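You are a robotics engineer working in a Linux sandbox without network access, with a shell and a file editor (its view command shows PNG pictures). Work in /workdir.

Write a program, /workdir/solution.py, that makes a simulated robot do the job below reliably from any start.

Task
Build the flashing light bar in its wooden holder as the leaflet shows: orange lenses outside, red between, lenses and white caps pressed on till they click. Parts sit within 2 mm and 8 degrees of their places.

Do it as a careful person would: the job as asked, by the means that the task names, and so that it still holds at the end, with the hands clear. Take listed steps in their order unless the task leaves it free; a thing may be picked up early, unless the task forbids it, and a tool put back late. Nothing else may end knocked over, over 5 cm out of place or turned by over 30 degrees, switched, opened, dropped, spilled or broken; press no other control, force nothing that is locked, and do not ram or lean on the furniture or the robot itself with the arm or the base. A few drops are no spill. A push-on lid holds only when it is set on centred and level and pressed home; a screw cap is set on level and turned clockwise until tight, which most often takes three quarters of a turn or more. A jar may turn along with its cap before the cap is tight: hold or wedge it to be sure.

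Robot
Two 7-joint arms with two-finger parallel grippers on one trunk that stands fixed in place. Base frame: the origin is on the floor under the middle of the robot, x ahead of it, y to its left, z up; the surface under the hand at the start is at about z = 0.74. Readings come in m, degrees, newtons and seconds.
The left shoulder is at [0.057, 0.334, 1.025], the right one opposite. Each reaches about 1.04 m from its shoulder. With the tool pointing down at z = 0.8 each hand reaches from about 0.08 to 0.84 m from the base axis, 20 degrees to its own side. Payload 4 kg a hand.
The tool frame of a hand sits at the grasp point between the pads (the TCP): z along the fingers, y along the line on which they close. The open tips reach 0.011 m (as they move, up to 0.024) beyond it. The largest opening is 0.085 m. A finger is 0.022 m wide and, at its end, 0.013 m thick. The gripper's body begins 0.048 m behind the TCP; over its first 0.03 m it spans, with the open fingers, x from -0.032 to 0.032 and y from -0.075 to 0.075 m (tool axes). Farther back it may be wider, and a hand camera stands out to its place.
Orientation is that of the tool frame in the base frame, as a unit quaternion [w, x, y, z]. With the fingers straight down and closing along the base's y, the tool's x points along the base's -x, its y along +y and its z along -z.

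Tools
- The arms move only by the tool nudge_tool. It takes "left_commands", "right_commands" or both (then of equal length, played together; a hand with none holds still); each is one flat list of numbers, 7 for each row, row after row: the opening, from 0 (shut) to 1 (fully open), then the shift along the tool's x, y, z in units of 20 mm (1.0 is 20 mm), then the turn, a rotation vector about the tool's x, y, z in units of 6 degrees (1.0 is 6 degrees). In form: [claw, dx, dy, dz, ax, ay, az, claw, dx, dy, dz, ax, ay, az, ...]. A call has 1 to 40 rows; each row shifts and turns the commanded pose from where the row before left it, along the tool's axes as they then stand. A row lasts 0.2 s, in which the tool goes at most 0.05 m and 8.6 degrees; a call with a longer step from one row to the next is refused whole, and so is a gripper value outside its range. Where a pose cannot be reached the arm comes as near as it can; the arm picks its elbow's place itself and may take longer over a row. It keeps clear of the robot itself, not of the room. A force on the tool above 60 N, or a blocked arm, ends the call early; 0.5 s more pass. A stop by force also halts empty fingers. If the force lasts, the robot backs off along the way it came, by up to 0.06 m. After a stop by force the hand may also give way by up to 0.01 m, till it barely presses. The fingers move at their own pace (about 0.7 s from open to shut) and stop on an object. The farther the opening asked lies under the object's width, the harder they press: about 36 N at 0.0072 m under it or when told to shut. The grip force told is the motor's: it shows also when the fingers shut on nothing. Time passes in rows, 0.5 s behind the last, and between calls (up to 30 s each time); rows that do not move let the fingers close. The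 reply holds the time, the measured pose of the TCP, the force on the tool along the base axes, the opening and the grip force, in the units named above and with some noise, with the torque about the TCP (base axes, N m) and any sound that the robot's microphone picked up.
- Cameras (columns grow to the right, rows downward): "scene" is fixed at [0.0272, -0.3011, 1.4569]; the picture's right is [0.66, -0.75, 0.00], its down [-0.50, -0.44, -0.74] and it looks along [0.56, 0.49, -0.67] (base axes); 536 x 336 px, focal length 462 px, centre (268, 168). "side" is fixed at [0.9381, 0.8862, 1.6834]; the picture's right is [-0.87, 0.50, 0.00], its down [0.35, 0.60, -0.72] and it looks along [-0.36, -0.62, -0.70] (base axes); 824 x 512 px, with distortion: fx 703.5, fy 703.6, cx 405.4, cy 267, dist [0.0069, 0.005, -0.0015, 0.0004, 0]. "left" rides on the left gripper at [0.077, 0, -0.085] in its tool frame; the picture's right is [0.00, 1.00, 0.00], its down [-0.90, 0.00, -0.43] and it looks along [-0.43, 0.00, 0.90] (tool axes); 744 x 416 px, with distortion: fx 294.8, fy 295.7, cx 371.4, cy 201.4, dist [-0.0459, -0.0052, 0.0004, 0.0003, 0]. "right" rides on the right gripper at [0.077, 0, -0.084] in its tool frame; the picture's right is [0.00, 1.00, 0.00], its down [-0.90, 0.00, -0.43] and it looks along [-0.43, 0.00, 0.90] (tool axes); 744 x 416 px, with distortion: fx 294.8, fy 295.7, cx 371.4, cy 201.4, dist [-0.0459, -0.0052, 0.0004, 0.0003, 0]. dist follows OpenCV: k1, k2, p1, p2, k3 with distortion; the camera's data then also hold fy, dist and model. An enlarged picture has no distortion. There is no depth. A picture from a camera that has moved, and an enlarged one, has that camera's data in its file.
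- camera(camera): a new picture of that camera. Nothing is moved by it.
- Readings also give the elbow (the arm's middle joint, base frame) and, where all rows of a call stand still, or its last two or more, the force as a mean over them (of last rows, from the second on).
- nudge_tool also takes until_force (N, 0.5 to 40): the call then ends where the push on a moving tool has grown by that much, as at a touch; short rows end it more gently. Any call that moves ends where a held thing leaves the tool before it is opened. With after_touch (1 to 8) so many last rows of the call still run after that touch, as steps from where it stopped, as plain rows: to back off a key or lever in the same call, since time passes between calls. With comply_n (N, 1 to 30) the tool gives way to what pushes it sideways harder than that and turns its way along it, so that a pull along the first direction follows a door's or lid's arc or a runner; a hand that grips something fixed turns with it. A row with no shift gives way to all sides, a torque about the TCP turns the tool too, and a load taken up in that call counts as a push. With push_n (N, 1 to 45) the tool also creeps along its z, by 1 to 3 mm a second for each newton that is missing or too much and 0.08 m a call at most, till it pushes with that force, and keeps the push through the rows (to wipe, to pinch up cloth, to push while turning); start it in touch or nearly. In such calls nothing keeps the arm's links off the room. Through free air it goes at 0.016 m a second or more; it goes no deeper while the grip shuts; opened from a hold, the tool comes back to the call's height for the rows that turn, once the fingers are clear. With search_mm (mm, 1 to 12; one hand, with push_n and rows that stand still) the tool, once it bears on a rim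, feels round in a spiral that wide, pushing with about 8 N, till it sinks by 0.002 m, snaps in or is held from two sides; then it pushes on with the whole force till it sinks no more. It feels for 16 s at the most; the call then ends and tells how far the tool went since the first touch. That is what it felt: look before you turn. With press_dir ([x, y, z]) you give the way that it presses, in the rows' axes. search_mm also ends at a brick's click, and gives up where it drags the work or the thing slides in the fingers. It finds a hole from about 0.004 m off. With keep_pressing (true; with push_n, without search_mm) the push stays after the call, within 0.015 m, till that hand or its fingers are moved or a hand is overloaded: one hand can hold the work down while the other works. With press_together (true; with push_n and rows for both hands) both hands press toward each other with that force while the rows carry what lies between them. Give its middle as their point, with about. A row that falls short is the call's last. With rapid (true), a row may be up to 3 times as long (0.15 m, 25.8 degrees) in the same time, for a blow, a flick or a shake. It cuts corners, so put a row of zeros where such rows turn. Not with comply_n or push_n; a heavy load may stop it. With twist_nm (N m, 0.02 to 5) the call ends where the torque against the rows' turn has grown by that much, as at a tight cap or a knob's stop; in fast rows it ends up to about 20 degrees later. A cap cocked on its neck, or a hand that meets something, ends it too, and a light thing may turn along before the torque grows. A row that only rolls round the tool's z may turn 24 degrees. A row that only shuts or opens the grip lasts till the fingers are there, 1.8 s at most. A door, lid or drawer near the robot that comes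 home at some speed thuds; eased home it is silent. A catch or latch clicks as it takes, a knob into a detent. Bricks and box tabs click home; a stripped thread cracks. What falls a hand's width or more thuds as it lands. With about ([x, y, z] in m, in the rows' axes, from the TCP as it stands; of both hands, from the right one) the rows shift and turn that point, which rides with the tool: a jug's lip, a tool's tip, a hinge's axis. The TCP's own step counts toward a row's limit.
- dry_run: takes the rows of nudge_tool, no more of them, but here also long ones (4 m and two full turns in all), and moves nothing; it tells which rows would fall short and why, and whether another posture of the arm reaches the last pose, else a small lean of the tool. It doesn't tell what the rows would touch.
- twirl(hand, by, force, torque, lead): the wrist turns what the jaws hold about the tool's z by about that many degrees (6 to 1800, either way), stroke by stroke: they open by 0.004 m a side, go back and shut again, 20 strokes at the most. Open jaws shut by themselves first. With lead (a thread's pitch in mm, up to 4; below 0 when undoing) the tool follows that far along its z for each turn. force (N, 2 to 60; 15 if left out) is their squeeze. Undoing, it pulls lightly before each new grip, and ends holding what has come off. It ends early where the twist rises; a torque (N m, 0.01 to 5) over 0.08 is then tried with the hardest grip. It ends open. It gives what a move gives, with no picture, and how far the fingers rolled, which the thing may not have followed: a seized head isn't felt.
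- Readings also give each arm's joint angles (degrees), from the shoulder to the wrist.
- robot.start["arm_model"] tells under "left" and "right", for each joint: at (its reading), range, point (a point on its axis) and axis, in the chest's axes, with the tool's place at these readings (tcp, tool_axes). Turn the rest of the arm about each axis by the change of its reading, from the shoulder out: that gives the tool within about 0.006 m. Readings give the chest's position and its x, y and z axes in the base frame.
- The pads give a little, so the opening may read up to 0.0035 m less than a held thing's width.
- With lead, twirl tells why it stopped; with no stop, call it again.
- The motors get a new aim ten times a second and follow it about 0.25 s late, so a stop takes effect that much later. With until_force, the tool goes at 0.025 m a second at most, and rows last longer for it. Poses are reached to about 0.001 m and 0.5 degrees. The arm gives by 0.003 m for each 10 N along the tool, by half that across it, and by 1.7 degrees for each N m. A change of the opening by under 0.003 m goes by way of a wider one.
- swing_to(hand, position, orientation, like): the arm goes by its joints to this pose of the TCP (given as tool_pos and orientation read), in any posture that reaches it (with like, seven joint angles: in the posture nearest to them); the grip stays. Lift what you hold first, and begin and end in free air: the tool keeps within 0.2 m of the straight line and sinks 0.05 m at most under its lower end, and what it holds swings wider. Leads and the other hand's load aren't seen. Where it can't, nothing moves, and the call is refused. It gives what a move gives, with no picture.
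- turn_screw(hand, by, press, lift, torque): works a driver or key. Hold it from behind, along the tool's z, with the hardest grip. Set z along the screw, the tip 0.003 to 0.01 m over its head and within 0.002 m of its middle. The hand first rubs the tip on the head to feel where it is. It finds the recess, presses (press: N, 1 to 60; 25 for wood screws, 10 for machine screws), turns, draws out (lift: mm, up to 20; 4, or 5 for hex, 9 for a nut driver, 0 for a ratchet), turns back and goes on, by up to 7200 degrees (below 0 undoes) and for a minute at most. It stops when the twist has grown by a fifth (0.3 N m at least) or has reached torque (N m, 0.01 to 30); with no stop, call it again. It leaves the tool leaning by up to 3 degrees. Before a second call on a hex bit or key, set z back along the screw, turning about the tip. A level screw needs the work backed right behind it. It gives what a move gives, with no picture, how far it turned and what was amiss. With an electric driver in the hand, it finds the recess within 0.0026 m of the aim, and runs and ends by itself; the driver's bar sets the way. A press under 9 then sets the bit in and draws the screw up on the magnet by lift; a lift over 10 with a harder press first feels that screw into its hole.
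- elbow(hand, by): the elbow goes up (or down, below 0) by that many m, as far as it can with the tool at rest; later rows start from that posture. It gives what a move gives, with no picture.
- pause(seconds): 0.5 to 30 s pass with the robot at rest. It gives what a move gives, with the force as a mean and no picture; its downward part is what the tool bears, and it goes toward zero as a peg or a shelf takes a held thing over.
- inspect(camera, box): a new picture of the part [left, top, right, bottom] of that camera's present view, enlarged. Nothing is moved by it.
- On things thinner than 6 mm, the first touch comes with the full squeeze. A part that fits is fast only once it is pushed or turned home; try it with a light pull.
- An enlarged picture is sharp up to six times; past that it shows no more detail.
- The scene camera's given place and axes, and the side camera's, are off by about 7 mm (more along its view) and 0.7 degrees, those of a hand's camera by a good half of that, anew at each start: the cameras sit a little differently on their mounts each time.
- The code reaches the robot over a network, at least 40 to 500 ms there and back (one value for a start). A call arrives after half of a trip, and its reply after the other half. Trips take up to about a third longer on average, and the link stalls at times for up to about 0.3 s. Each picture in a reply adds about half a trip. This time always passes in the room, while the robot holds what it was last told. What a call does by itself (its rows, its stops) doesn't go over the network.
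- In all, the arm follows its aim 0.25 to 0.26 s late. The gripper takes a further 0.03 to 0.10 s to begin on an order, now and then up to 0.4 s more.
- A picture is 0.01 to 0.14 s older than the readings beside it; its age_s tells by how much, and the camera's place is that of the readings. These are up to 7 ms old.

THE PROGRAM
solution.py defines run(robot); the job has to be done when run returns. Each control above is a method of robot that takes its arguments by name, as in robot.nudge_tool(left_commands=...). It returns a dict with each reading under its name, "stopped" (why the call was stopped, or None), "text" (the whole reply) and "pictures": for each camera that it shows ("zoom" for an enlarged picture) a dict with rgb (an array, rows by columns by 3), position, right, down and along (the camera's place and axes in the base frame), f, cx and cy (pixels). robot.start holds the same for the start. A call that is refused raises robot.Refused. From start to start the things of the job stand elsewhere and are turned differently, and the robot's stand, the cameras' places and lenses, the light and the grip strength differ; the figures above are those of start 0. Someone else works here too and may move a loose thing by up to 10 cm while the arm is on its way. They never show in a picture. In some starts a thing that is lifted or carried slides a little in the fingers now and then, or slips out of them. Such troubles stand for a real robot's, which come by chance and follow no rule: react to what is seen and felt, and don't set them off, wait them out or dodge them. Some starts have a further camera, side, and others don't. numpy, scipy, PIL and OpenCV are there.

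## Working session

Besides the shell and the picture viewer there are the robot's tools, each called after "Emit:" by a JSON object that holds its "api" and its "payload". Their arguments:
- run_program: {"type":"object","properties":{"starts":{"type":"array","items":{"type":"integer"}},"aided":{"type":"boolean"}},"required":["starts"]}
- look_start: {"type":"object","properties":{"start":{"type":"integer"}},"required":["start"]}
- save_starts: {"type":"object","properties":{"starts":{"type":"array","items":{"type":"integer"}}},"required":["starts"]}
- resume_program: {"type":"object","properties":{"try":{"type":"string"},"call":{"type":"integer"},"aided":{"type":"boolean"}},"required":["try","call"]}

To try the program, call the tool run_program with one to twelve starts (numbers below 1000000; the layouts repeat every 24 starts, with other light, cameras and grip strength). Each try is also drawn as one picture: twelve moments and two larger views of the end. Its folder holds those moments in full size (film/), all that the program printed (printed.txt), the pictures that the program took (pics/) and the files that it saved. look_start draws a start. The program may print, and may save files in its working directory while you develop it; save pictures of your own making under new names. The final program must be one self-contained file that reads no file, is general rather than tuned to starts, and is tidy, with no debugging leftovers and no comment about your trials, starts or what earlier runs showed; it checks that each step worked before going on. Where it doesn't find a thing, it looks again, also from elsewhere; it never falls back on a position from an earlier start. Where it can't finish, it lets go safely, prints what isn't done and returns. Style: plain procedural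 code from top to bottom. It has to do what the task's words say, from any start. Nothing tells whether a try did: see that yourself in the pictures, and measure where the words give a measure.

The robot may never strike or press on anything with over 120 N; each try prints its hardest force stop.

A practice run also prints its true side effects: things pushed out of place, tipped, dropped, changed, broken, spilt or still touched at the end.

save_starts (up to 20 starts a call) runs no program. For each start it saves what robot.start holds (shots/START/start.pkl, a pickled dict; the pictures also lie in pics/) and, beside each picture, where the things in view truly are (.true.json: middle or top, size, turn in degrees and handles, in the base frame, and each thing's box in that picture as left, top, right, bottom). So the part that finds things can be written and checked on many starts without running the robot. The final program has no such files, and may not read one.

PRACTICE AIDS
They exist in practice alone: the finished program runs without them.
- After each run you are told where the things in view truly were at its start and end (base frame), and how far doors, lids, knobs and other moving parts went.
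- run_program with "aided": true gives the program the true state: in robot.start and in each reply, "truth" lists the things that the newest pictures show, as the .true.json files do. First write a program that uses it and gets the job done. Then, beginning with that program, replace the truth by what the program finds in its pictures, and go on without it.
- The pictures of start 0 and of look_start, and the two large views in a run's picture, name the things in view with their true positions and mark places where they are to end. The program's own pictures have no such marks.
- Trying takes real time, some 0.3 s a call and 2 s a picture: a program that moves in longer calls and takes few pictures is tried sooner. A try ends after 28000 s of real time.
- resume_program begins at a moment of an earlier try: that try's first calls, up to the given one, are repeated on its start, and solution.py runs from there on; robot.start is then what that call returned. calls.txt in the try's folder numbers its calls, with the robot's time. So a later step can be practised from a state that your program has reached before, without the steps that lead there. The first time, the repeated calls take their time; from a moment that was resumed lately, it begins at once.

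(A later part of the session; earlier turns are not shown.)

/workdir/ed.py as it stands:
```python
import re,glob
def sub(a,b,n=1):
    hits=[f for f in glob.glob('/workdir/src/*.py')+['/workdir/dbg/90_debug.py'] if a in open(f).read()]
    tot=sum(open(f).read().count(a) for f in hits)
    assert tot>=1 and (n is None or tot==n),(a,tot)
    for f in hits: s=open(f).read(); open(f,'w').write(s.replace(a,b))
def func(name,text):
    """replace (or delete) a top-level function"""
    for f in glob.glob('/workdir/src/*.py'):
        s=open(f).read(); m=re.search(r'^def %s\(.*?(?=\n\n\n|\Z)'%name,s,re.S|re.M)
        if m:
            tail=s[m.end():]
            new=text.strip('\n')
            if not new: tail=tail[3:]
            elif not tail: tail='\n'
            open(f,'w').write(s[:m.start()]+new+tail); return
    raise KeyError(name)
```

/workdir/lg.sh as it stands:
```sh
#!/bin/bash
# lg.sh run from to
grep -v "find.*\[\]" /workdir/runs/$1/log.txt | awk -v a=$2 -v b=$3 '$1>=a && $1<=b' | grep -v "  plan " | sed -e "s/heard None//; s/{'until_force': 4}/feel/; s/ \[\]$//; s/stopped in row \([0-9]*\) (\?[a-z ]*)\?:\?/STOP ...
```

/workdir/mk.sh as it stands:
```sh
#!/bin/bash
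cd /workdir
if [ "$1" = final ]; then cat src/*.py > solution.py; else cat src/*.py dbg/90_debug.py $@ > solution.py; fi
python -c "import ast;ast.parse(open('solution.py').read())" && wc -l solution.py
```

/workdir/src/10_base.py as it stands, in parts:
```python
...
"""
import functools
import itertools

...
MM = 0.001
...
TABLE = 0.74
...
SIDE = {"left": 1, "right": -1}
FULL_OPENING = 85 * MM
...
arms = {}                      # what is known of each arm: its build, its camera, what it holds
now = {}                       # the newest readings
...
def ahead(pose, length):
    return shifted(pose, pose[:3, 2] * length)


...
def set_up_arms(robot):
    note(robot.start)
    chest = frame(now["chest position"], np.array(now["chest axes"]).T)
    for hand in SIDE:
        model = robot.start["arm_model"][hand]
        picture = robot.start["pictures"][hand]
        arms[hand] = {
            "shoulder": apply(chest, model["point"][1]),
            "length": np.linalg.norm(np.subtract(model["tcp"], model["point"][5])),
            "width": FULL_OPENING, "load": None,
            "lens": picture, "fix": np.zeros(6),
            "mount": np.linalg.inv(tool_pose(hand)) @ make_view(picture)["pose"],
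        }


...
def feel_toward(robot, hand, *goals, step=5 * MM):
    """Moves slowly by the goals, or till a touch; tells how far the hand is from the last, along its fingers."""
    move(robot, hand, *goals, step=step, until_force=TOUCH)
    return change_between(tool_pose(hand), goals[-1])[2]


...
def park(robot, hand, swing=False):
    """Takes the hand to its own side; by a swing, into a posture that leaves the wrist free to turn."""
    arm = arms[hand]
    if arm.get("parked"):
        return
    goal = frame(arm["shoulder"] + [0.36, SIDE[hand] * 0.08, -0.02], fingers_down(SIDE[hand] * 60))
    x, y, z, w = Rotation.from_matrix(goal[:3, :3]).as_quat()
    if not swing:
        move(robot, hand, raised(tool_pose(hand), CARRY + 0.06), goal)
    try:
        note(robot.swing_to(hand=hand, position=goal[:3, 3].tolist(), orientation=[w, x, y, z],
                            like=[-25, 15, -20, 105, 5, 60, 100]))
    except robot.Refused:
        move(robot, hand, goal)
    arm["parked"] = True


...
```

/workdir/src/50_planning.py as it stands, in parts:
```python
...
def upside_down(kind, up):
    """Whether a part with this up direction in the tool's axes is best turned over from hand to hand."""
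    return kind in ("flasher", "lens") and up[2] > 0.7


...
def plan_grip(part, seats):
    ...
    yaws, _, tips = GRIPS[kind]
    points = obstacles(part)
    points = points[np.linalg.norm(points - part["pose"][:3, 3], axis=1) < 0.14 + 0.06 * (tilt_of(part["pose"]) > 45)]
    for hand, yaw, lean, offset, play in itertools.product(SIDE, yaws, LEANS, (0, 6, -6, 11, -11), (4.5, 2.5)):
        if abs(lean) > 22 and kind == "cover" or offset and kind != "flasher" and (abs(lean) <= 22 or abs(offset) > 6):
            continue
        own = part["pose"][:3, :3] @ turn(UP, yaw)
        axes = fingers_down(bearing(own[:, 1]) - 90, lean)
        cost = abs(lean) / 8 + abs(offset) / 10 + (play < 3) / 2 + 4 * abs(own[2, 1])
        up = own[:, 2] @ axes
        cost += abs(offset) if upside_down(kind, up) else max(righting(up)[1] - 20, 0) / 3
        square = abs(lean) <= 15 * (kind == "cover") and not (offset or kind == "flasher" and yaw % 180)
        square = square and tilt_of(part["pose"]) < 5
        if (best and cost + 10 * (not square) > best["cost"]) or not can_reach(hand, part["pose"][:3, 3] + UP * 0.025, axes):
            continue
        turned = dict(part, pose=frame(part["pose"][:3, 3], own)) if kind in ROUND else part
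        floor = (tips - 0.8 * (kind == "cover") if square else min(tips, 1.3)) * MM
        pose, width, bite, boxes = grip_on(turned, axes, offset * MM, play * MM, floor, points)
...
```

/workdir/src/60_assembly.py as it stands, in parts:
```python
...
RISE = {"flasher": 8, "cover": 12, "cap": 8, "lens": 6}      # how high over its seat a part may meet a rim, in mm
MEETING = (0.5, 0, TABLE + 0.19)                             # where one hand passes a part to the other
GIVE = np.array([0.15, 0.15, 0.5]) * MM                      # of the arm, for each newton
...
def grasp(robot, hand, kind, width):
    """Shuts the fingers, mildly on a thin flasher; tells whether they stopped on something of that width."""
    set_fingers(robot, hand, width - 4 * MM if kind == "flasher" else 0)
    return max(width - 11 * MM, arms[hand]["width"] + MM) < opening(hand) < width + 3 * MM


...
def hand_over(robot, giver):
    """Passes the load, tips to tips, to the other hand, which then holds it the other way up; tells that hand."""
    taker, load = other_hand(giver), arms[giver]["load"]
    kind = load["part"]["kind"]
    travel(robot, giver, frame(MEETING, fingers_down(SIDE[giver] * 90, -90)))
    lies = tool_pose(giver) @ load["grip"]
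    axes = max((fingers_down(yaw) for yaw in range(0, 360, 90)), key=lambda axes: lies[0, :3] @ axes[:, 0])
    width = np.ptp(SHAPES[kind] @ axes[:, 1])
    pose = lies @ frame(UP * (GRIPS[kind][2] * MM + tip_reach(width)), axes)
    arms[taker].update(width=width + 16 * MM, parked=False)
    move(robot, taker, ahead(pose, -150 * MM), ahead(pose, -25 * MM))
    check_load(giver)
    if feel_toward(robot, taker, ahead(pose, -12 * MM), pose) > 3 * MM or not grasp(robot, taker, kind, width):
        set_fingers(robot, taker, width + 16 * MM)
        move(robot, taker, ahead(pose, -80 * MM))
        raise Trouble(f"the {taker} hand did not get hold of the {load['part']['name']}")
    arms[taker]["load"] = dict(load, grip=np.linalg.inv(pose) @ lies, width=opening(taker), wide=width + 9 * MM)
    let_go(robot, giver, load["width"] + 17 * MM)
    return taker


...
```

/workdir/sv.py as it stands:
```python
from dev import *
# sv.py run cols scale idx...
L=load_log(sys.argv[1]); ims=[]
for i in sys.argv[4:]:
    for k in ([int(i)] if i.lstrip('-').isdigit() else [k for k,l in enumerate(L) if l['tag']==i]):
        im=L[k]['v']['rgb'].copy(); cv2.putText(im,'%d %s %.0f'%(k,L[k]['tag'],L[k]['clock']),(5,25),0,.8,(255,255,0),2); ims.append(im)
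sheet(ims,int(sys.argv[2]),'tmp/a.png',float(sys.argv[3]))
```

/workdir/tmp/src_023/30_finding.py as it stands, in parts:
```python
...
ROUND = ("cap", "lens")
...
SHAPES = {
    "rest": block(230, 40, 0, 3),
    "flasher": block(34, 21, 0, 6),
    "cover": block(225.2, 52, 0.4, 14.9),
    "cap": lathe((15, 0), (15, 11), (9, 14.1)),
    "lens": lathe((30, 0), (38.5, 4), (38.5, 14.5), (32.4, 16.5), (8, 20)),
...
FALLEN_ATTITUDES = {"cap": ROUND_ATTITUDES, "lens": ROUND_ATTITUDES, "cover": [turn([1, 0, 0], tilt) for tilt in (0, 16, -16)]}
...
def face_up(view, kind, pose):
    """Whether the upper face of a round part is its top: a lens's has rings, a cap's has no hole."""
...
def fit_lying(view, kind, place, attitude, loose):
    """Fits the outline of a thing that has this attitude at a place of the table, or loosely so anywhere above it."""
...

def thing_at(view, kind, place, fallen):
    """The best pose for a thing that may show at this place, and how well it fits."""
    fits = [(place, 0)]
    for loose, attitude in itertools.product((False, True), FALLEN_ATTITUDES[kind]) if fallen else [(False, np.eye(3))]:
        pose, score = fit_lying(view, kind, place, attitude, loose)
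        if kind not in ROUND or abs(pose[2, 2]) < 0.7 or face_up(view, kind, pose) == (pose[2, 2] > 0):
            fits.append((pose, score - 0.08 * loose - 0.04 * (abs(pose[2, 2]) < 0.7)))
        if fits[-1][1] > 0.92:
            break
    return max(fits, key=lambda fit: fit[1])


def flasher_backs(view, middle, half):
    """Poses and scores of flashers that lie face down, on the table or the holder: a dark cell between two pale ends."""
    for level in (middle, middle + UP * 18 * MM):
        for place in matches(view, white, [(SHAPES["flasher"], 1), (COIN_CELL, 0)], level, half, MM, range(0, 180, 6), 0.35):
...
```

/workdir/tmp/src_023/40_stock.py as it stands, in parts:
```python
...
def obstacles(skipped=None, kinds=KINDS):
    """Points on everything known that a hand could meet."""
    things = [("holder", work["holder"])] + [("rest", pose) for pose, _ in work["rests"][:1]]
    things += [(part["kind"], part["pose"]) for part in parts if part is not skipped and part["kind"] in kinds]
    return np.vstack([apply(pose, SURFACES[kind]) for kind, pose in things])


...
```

```bash
cd /workdir && for s in 48 54; do echo == $s; ./lg.sh 024_start$s 100 800 170 | grep -v "look #\|find\|TRUE\|STOP.*push\|feel miss.*F \[[-0-9., ]*\] w [0-9./N]* *$" | head -75; done
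```

```text
== 48
114.6 SEEN flasher [137.8 -61.7 -13.8](0.0 0.0 165.1) False
114.6 SEEN flasher [137.8 -61.7 -13.8](0.0 0.0 165.1) False
138.7 TAKE flasher right
147.3 R {} miss [0.7 0.1 1.4] F [-0.3, -1.2, 4.2] w 34.0/12N 
148.8 took w 34.0 grip [1.3 0.0 16.8]
148.8 HAND OVER
167.3 L {} miss [0.1 -0.2 0.9] F [-0.3, 0.4, 1.5] w 20.7/13N 
167.3 joints [-21.9, 65.6, -28.8, 105.1, -74.5, 67.1, 72.4] [-39.0, 105.6, -86.7, 104.2, 17.7, 24.4, 88.2] F [-0.3, -0.1, -0.9] w 0.0207 0.034
171.6 carry 85 to [-78.0 -46.0 24.2] yaw 180 lean 0
187.6 L feel miss [0.5 0.1 2.3] F [-0.1, 0.1, 0.7] w 20.7/12N STOP4
187.6 joints [47.5, 50.7, 19.9, 86.1, -21.1, 46.9, -19.7] [-33.6, 12.6, -24.7, 101.4, 5.9, 67.2, 127.2] F [-0.1, 0.1, 0.7] w 0.0207 0.0512
191.0 SET flasher ('[-77.1 -46.0 2.5]', 180.0, 180)
191.0 SEEN flasher [117.7 -77.6 -14.0](-0.0 -0.0 -90.2) False
191.0 SEEN flasher [117.7 -77.6 -14.0](-0.0 -0.0 -90.2) False
193.4 Trouble: the flasher is not where it was seen
204.0 SEEN flasher [117.0 -77.3 -8.0](127.8 126.8 0.0) False
204.0 SEEN flasher [117.0 -77.3 -8.0](127.8 126.8 0.0) False
231.4 TAKE flasher left
241.6 L feel miss [-0.6 -0.8 1.4] F [0.3, -0.9, -0.3] w 30.3/0N STOP4
243.3 L {} miss [-0.1 0.4 0.8] F [0.0, 0.1, 2.7] w 20.8/12N 
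244.7 took w 20.8 grip [0.7 0.0 17.9]
244.7 HAND OVER
263.0 R {} miss [-0.1 0.0 -0.2] F [0.3, -0.6, -0.3] w 34.0/13N 
263.0 joints [-34.8, 85.3, -64.0, 104.7, -47.2, 33.0, 144.4] [-22.3, 65.4, -29.4, 105.1, -74.3, 66.7, 72.6] F [0.3, 0.4, 0.4] w 0.0208 0.034
266.4 carry 85 to [106.0 -158.0 23.2] yaw -180 lean 0
278.8 R feel miss [-1.4 0.4 3.4] F [-1.0, -0.9, 1.1] w 34.0/13N STOP5
278.8 joints [-47.5, 15.1, -42.7, 101.4, 11.0, 67.9, 121.5] [26.7, 64.2, 17.9, 52.7, -17.9, 65.4, -11.3] F [-1.0, -0.9, 1.1] w 0.0381 0.034
282.5 SET flasher ('[102.9 -158.0 2.5]', -91.0, 0)
282.5 SEEN flasher [229.7 104.2 -14.0](0.0 0.0 179.5) False
282.5 SEEN flasher [229.7 104.2 -14.0](0.0 0.0 179.5) False
287.7 TAKE flasher right
298.5 R {} miss [0.3 -1.1 0.6] F [1.7, 0.8, 3.9] w 20.8/12N 
299.9 took w 20.8 grip [1.2 0.0 23.6]
299.9 carry 53 to [106.0 -159.2 24.2] yaw -90 lean 0
304.1 joints [-47.5, 15.1, -42.7, 101.4, 11.0, 67.9, 121.5] [19.8, 64.1, 0.0, 51.3, -0.2, 64.6, 70.0] F [1.1, 0.0, 1.1] w 0.0381 0.0208
307.7 SET flasher ('[106.9 -158.0 2.5]', -90.0, 0)
307.7 DONE flasher
313.7 TAKE orange lens right
322.5 R {} miss [-0.2 -0.1 0.1] F [0.3, -0.8, -0.1] w 38.7/33N 
324.0 took w 38.7 grip [1.2 -0.0 10.1]
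324.0 HAND OVER
340.2 L {} miss [-0.1 0.3 -0.7] F [-0.6, 0.7, -0.5] w 38.9/32N 
340.2 joints [-28.9, 70.3, -41.4, 105.4, -67.2, 55.6, 68.4] [-36.4, 89.6, -68.5, 104.9, -39.1, 29.0, 138.2] F [-0.5, -0.1, 0.1] w 0.0389 0.0387
343.6 carry 85 to [-78.0 -54.0 30.1] yaw 180 lean 0
355.6 joints [44.3, 50.4, 13.1, 84.2, -14.0, 47.1, -26.3] [-51.4, 16.5, -48.2, 101.2, 13.2, 68.0, 119.4] F [0.2, -0.2, -0.4] w 0.0389 0.0558
359.1 SET orange lens ('[-76.1 -56.0 9.5]', 42.0, 180)
395.2 R {} miss [-8.6 7.3 1.7] F [0.4, 0.2, 0.3] w 47.7/0N 
400.3 Trouble: no steady view of the orange lens
430.6 TAKE orange lens left
441.9 L {} miss [0.1 -0.3 0.4] F [-0.2, -0.9, -0.1] w 38.1/33N 
443.3 took w 38.1 grip [6.3 -0.0 10.3]
443.3 HAND OVER
454.4 R {} miss [-10.8 -159.2 -20.3] F [-1.1, 0.3, 0.0] w 54.7/0N STOP29 the arm was blocked (forearm on something outside)
456.9 R feel miss [-1.8 -152.4 -15.7] F [-0.6, 0.0, 0.1] w 54.7/0N STOP9 the arm was blocked (forearm on something outside)
459.4 R {} miss [7.6 -84.5 31.2] F [-0.3, -0.1, -0.6] w 54.7/0N STOP3 the arm was blocked (forearm on something outside)
459.4 Trouble: the right hand did not get hold of the orange lens
460.7 carry 85 to [-128.3 -152.8 35.2] yaw 15 lean 38
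477.9 joints [92.3, 61.0, 44.1, 92.1, 0.1, 30.7, 96.0] [-46.4, 15.2, -41.5, 101.1, 11.0, 67.8, 121.6] F [0.5, -0.5, 2.2] w 0.0381 0.0547
482.3 SET orange lens ('[-106.1 -151.0 9.5]', -49.0, 180)
514.4 TAKE orange lens right
526.7 R {} miss [0.0 0.0 0.4] F [0.6, 0.5, 0.8] w 38.9/32N 
528.1 took w 38.9 grip [0.1 0.0 9.7]
528.1 HAND OVER
543.9 L {} miss [-0.3 -0.2 0.7] F [-0.3, 0.4, 2.9] w 38.8/32N 
543.9 joints [-21.8, 65.4, -28.2, 105.1, -74.7, 67.5, 72.5] [-38.8, 102.9, -84.2, 104.0, 9.6, 23.8, 94.7] F [0.4, -1.7, -3.6] w 0.0388 0.0389
547.4 carry 85 to [-78.0 -54.0 30.1] yaw 180 lean 0
562.0 L feel miss [-0.0 0.6 5.6] F [-0.6, 0.0, 0.0] w 38.8/33N STOP5
562.0 joints [48.4, 50.3, 20.1, 84.7, -20.1, 48.7, -22.0] [-34.9, 12.8, -25.9, 101.4, 5.7, 67.2, 127.6] F [-0.6, 0.0, 0.0] w 0.0388 0.0562
565.5 SET orange lens ('[-77.1 -53.0 9.5]', 35.0, 0)
568.3 TAKE orange lens left
578.1 L {} miss [0.0 -0.2 -0.3] F [0.7, 0.3, 0.2] w 38.8/33N 
579.5 took w 38.8 grip [0.5 -0.0 29.8]
579.5 carry 59 to [-78.5 -54.0 29.8] yaw 180 lean 0
583.8 L feel miss [-0.5 -1.9 3.0] F [0.7, -0.7, 0.1] w 38.8/32N STOP5
583.8 joints [47.2, 50.3, 18.2, 84.8, -19.4, 47.9, -22.0] [-34.9, 12.8, -25.9, 101.4, 5.7, 67.2, 127.6] F [0.7, -0.7, 0.1] w 0.0388 0.0562
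== 54
114.9 SEEN flasher [-7.7 -62.3 -14.0](0.0 0.0 66.0) False
114.9 SEEN flasher [-7.7 -62.3 -14.0](0.0 0.0 66.0) False
152.2 TAKE flasher left
159.4 L feel miss [0.1 -0.5 1.5] F [-0.5, 0.4, 0.6] w 26.3/0N STOP4
160.6 L {} miss [0.1 -0.1 0.3] F [0.5, -1.5, 1.2] w 20.8/12N 
162.0 took w 20.8 grip [-0.3 0.0 19.0]
162.0 HAND OVER
179.8 R {} miss [0.3 -0.3 -0.3] F [0.4, -1.1, -0.7] w 34.0/14N 
179.8 joints [-38.7, 98.6, -79.1, 104.7, -9.2, 23.7, 112.0] [-26.8, 74.9, -37.0, 103.0, -70.1, 65.3, 73.9] F [0.0, -0.9, 4.1] w 0.0208 0.034
181.9 L {} miss [0.1 -0.2 1.7] F [0.1, -0.7, -0.3] w 38.5/0N 
184.1 carry 85 to [-126.0 -174.0 23.2] yaw -180 lean 0
200.2 R feel miss [0.2 0.2 2.4] F [-0.1, 0.1, 1.0] w 34.0/14N STOP5
200.2 joints [-33.4, 12.7, -24.3, 101.4, 5.6, 67.3, 127.4] [14.8, 41.6, 10.5, 107.0, -13.0, 32.6, 3.9] F [-0.1, 0.1, 1.0] w 0.038 0.034
203.7 SET flasher ('[-126.1 -173.8 2.6]', 90.0, 180)
203.7 SEEN flasher [245.2 -126.6 -14.0](0.0 0.0 179.6) False
203.7 SEEN flasher [245.2 -126.6 -14.0](0.0 0.0 179.6) False
208.6 TAKE flasher right
219.4 R {} miss [-0.5 0.3 0.9] F [-0.5, -0.8, 4.5] w 20.9/11N 
220.8 took w 20.9 grip [1.1 0.0 17.9]
220.8 HAND OVER
236.8 L {} miss [0.1 0.2 0.6] F [-0.1, 0.5, 3.5] w 34.2/13N 
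236.8 joints [-22.2, 65.9, -29.0, 104.9, -74.3, 67.1, 72.4] [-37.1, 92.2, -72.0, 104.3, -29.0, 26.7, 129.0] F [0.3, -0.8, -2.6] w 0.0342 0.0209
240.2 carry 85 to [18.0 186.0 23.2] yaw 180 lean 0
254.3 L feel miss [-1.9 0.0 4.2] F [-0.2, -0.1, 0.7] w 34.2/12N STOP5
254.3 joints [30.9, 59.7, 19.4, 63.7, -19.6, 59.3, -10.6] [-34.4, 12.2, -25.5, 102.0, 5.8, 66.9, 127.3] F [-0.2, -0.1, 0.7] w 0.0342 0.0377
258.7 SET flasher ('[15.9 186.2 2.6]', -91.0, 0)
258.7 SEEN flasher [-113.9 17.0 -14.0](0.0 0.0 -0.2) False
258.7 SEEN flasher [-113.9 17.0 -14.0](0.0 0.0 -0.2) False
263.5 TAKE flasher left
272.1 L feel miss [-1.3 -0.1 1.4] F [0.1, -0.3, 1.0] w 29.9/0N STOP5
273.4 L {} miss [0.4 0.1 0.5] F [0.7, -0.4, 0.9] w 20.7/12N 
274.9 took w 20.7 grip [0.0 0.0 23.6]
274.9 carry 53 to [18.0 186.0 24.2] yaw 90 lean 0
279.2 joints [21.8, 59.4, -0.9, 62.3, 1.0, 58.1, 67.5] [-34.4, 12.2, -25.5, 102.0, 5.8, 66.9, 127.3] F [-0.6, 0.3, 2.5] w 0.0207 0.0377
282.7 SET flasher ('[17.9 186.2 2.6]', -91.0, 0)
282.7 DONE flasher
294.5 TAKE orange lens right
303.8 R {} miss [0.1 0.0 0.3] F [-0.4, 0.2, 0.3] w 39.1/42N 
305.1 took w 39.1 grip [-0.8 0.0 10.9]
305.1 HAND OVER
323.8 L {} miss [0.1 0.2 0.3] F [0.1, 1.1, 2.8] w 38.8/41N 
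323.8 joints [-21.5, 65.9, -28.4, 105.0, -75.1, 67.6, 73.5] [-38.7, 98.8, -79.6, 104.4, -5.9, 23.8, 108.9] F [0.9, -0.5, -3.0] w 0.0388 0.0391
327.4 carry 85 to [66.0 154.0 30.1] yaw 195 lean 0
342.2 joints [29.6, 68.5, 21.4, 41.8, -20.8, 72.3, -29.9] [-35.2, 12.6, -26.8, 101.7, 6.3, 67.3, 126.6] F [-1.6, 1.0, 2.9] w 0.0388 0.0565
345.7 SET orange lens ('[64.9 155.2 9.6]', 72.0, 180)
354.1 TAKE orange lens left
370.1 L {} miss [0.0 -0.5 0.5] F [0.3, -0.5, -0.3] w 38.9/42N 
371.6 took w 38.9 grip [-0.3 -0.0 8.4]
371.6 HAND OVER
387.9 R {} miss [0.3 -0.4 0.8] F [0.4, -0.9, 1.1] w 38.6/41N 
387.9 joints [-33.3, 82.9, -60.3, 104.4, -52.7, 36.3, 148.8] [-22.0, 65.5, -28.9, 105.5, -74.7, 66.8, 72.8] F [0.6, 0.4, -1.1] w 0.0389 0.0386
391.4 carry 85 to [-134.0 -86.0 30.1] yaw -180 lean 0
404.0 R feel miss [0.8 0.3 4.4] F [-0.2, 0.4, 0.9] w 38.6/42N STOP5
404.0 joints [-43.4, 14.5, -37.3, 101.1, 9.4, 67.6, 123.6] [28.8, 41.9, 14.9, 104.3, -17.1, 36.1, -3.7] F [-0.2, 0.4, 0.9] w 0.0564 0.0386
407.5 SET orange lens ('[-133.1 -85.8 9.6]', -57.0, 0)
410.5 TAKE orange lens right
419.5 R {} miss [-0.3 -0.1 -0.2] F [-0.4, 0.6, 0.4] w 38.8/42N 
420.9 took w 38.8 grip [0.1 0.0 29.6]
420.9 carry 59 to [-134.1 -86.0 29.6] yaw -179 lean 0
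425.1 R feel miss [0.5 0.4 3.0] F [0.2, -0.5, 1.1] w 38.8/41N STOP5
425.1 joints [-43.4, 14.5, -37.3, 101.1, 9.4, 67.6, 123.6] [28.0, 42.0, 13.8, 104.3, -16.0, 35.7, -3.8] F [0.2, -0.5, 1.1] w 0.0564 0.0388
428.6 SET orange lens ('[-133.1 -85.8 9.6]', -57.0, 0)
428.6 DONE orange lens
442.6 TAKE cap left
452.9 L {} miss [0.5 0.6 0.7] F [-0.2, -0.1, 1.0] w 14.8/42N 
454.5 took w 14.8 grip [-5.2 -0.0 19.5]
454.5 carry 85 to [-114.1 -137.9 26.3] yaw 135 lean 45
463.0 L feel miss [0.5 -0.7 3.1] F [-0.4, 0.4, 1.1] w 14.8/42N STOP5
463.0 joints [32.0, 64.0, -37.5, 93.3, 129.3, 34.7, -113.4] [-31.7, 12.1, -22.4, 102.0, 5.1, 67.1, 127.9] F [-0.4, 0.4, 1.1] w 0.0148 0.0474
466.6 SET cap ('[-102.1 -149.8 6.6]', 45.0, 90)
483.6 TAKE cap right
494.8 R {} miss [0.1 0.2 0.4] F [-0.9, -0.2, 0.0] w 14.8/42N 
496.0 took w 14.8 grip [-5.4 0.0 27.0]
496.0 carry 85 to [-122.2 -162.2 24.9] yaw -135 lean 45
503.9 joints [-33.5, 12.8, -24.3, 101.3, 5.5, 67.4, 127.7] [-2.9, 51.0, 18.4, 134.4, 62.9, -59.5, -4.3] F [-1.1, 0.6, 3.2] w 0.0235 0.0148
```

View /workdir/runs/024_start48/film.png

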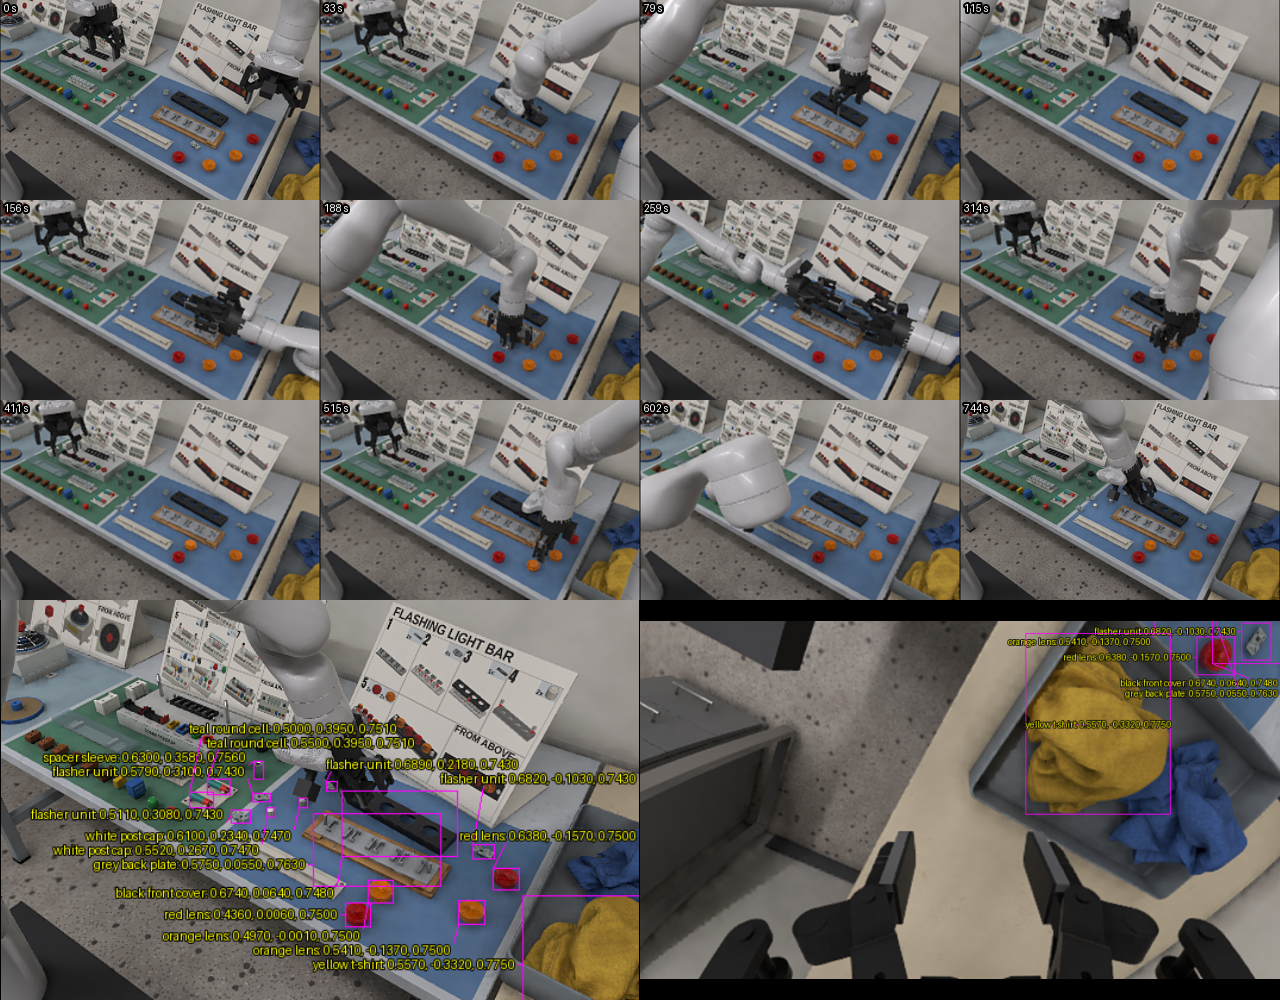

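```bash
cd /workdir && awk '$1>=359 && $1<=444' runs/024_start48/log.txt | grep "find\|plan\|look" | cut -c1-170; echo; ./lg.sh 024_start48 585 750 150 | grep "TAKE\|SET\|Trouble\|find\|carry\|took\|blocked"; echo;  ./lg.sh 024_start54 503 750 150 | grep "TAKE\|SET\|Trouble\|find\|carry\|took\|blocked"; ./lg.sh 024_start48 191 232 150 | grep "find\|look"
```

```text
 359.1   plan orange lens [-77.6 -55.7 0.0] t 0.7 left cost 3.7 yaw 180 lean 0 w 38.5/47.5 z 30.5 seat -0.07200000000000001
 361.9 look #20 look_again
 361.9   find lens [] t 0.1
 361.9   find lens ['[-75.4 -55.5 19.9] y-5 t180 q0.84'] t 1.9
 361.9   plan orange lens [-75.4 -55.5 19.9] t 2.4 left cost 15.2 yaw 175 lean 0 w 38.5/47.5 z 30.5 seat None
 368.9 look #21 look_again
 368.9   find lens [] t 0.2
 368.9   find lens ['[-75.3 -55.7 20.0] y0 t180 q0.92'] t 2.7
 368.9   plan orange lens [-75.3 -55.7 20.0] t 3.6 right cost 16.2 yaw -105 lean 0 w 38.5/47.5 z 31.0 seat None
 387.0 look #22 look_again
 387.0   find lens [] t 0.2
 387.0   find lens ['[-75.3 -55.6 19.8] y0 t179 q0.92'] t 1.7
 387.0   plan orange lens [-75.3 -55.6 19.8] t 2.3 left cost 16.2 yaw 105 lean 0 w 38.5/47.5 z 31.0 seat None
 400.3 look #23 look_again
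 400.3   find lens [] t 0.1
 400.3   find lens ['[-75.6 -56.2 20.5] y1 t179 q0.92'] t 1.7
 400.3   plan orange lens [-75.6 -56.2 20.5] t 2.1 right cost 16.2 yaw -104 lean 0 w 38.5/47.5 z 31.0 seat None
 400.3   plan orange lens [-75.6 -56.2 20.5] t 2.3 right cost 16.2 yaw -104 lean 0 w 38.5/47.5 z 31.0 seat None
 415.9 look #24 look_again
 415.9   find lens [] t 0.1
 415.9   find lens ['[-75.7 -55.4 20.1] y1 t178 q0.92'] t 1.9
 415.9   plan orange lens [-75.7 -55.4 20.1] t 3.6 left cost 16.2 yaw 106 lean 0 w 38.5/47.5 z 31.0 seat None
 430.6 look #25 look_again
 430.6   find lens [] t 0.2
 430.6   find lens ['[-74.8 -59.1 19.4] y2 t149 q0.92'] t 2.0
 430.6   plan orange lens [-74.8 -59.1 19.4] t 2.2 left cost 16.2 yaw 105 lean 0 w 38.5/47.5 z 31.0 seat None

587.4 SET orange lens ('[-78.1 -56.0 9.5]', 35.0, 0)
597.3 find cap ['[-56.0 200.4 0.3] y0 t0 q1.00'] t 0.3
597.3 TAKE cap left
608.4 took w 14.8 grip [-3.4 -0.0 19.9]
608.4 carry 85 to [12.8 199.2 25.3] yaw 135 lean 45
620.5 SET cap ('[24.9 185.0 6.5]', 44.0, 90)
629.0 find cap ['[28.4 179.5 7.8] y46 t90 q0.96'] t 0.8
629.0 TAKE cap left
645.2 took w 14.9 grip [-5.3 -0.0 25.9]
645.2 carry 85 to [22.3 189.7 24.9] yaw 135 lean 45
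655.2 SET cap ('[32.9 180.0 6.5]', 34.0, 180)
660.3 find cap ['[32.4 180.3 14.3] y4 t180 q1.00'] t 0.4
660.3 TAKE cap left
675.0 took w 14.4 grip [-3.8 0.0 19.3]
675.0 carry 85 to [13.3 198.7 25.1] yaw 135 lean 45
687.2 SET cap ('[25.9 188.0 6.5]', -131.0, 88)
692.2 find cap ['[21.2 192.0 7.8] y45 t90 q0.96'] t 0.4
692.2 TAKE cap left
703.4 took w 15.0 grip [-5.6 -0.0 24.5]
703.4 carry 85 to [22.6 189.4 24.9] yaw 135 lean 45
713.5 SET cap ('[29.9 182.0 6.5]', -70.0, 0)
718.5 find cap ['[29.9 182.5 0.1] y-0 t0 q1.00'] t 0.2
718.5 TAKE cap left
727.2 took w 14.9 grip [-0.5 0.0 28.3]
727.2 carry 57 to [34.0 177.5 28.3] yaw 90 lean 0
735.1 SET cap ('[34.9 179.0 6.5]', -71.0, 0)

507.5 SET cap ('[-109.1 -152.8 6.6]', -51.0, 0)
513.1 find cap ['[-108.5 -152.9 0.2] y-1 t0 q1.00'] t 0.2
513.1 TAKE cap right
522.5 took w 14.8 grip [-0.4 -0.0 29.2]
522.5 carry 58 to [-110.0 -149.6 29.2] yaw -91 lean 0
530.3 SET cap ('[-110.1 -150.8 6.6]', -52.0, 0)
193.4 look #15 look_again
204.0 look #16 survey
204.0 find flasher ['[-77.2 -45.1 6.0] y-0 t180 q0.39'] t 19.4
231.4 look #17 look_again
231.4 find flasher ['[-77.7 -45.2 5.9] y-0 t180 q0.38'] t 3.4
```

```bash
cd /workdir && cat dev.py | head -50; python sv.py runs/024_start48 3 0.55 15 16 17 20 24 25
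```

```text
import pickle, sys, glob, os, time
import numpy as np, cv2
np.set_printoptions(precision=3, suppress=True, linewidth=170)
def load_src(*names):
    g={}
    for f in sorted(glob.glob('/workdir/src/*.py')):
        if not names or any(n in f for n in names): exec(compile(open(f).read(),f,'exec'),g)
    return g
def load_log(d):
    L=pickle.load(open(d+'/log.pkl','rb'))
    for l in L:
        if 'v' in l and l['v']['rgb'].ndim<3: l['v']['rgb']=cv2.imdecode(l['v']['rgb'],1)
    return L
def sheet(imgs,cols,out,scale=1):
    imgs=[cv2.resize(i,None,fx=scale,fy=scale,interpolation=cv2.INTER_AREA if scale<1 else cv2.INTER_CUBIC) for i in imgs]
    h=max(i.shape[0] for i in imgs); w=max(i.shape[1] for i in imgs)
    rows=(len(imgs)+cols-1)//cols
    S=np.zeros((rows*h,cols*w,3),np.uint8)
    for k,i in enumerate(imgs):
        if i.ndim==2: i=np.dstack([i]*3)
        S[k//cols*h:k//cols*h+i.shape[0],k%cols*w:k%cols*w+i.shape[1]]=i
    cv2.imwrite(out,S[...,::-1])
```

View /workdir/tmp/a.png

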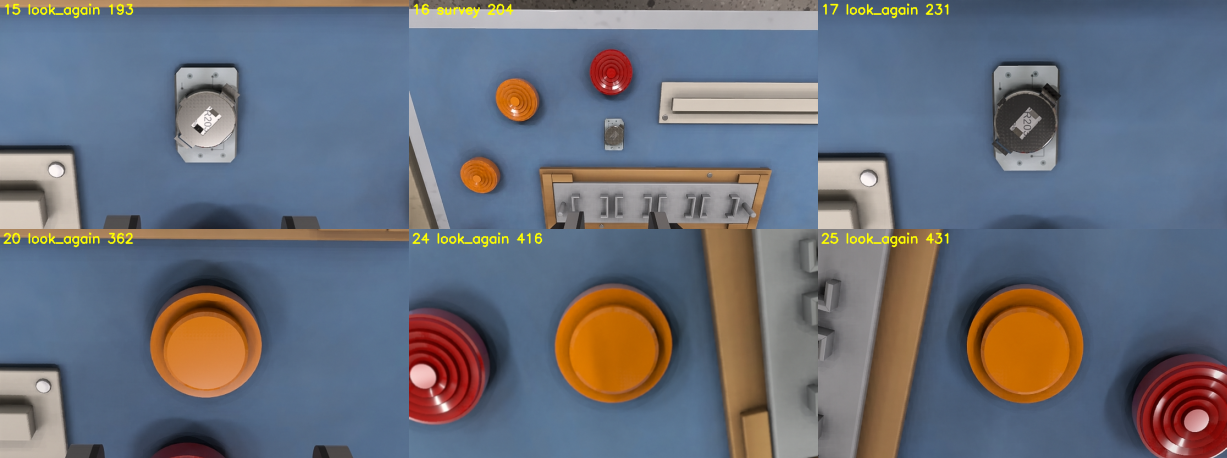

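```bash
cd /workdir && python - <<'E'
from ed import *
sub('MEETING = (0.5, 0, TABLE + 0.19)','MEETING = (0.5, 0, TABLE + 0.32)')
sub('''and up[2] > 0.7''','''and up[2] > 0.91''')
sub('''    if feel_toward(robot, taker, ahead(pose, -12 * MM), pose) > 3 * MM or not grasp(robot, taker, kind, width):''',
'''    if now["stopped"] or feel_toward(robot, taker, ahead(pose, -12 * MM), pose) > 3 * MM or not grasp(robot, taker, kind, width):''')
sub('''        cost = abs(lean) / 8 + abs(offset) / 10 + (play < 3) / 2 + 4 * abs(own[2, 1])
''','''        cost = abs(lean) / 8 + abs(offset) / 10 + (play < 3) / 2 + 4 * abs(own[2, 1]) + arms[hand]["parked"] / 3
''')
sub('''"width": FULL_OPENING, "load": None,''','''"width": FULL_OPENING, "load": None, "parked": False,''')
sub('''    if arm.get("parked"):''','''    if arm["parked"]:''')
func('thing_at','''
def thing_at(view, kind, place, fallen):
    """The best pose for a thing that may show at this place, and how well it fits."""
    fits, tries = [(place, 0)], [(False, np.eye(3))]
    if fallen:
        gap = np.linalg.norm(obstacles(kinds=["cover"]) - place[:3, 3], axis=1).min() - SHAPES[kind][:, 0].max()
        tries = itertools.product((False, True) if gap < 12 * MM else (False,), FALLEN_ATTITUDES[kind])
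    for loose, attitude in tries:
        pose, score = fit_lying(view, kind, place, attitude, loose)
        if kind not in ROUND or abs(pose[2, 2]) < 0.7 or face_up(view, kind, pose) == (pose[2, 2] > 0):
            fits.append((pose, score - 0.08 * loose - 0.04 * (abs(pose[2, 2]) < 0.7)))
        if fits[-1][1] > 0.92:
            break
    return max(fits, key=lambda fit: fit[1])
''')
sub('''    for hand in SIDE:
        park(robot, hand)
    missing''','''    for hand in SIDE:
        with contextlib.suppress(robot.Refused):
            park(robot, hand)
    missing''')
sub('import functools\n','import contextlib\nimport functools\n')
E
./mk.sh
```

```text
1524 solution.py
```

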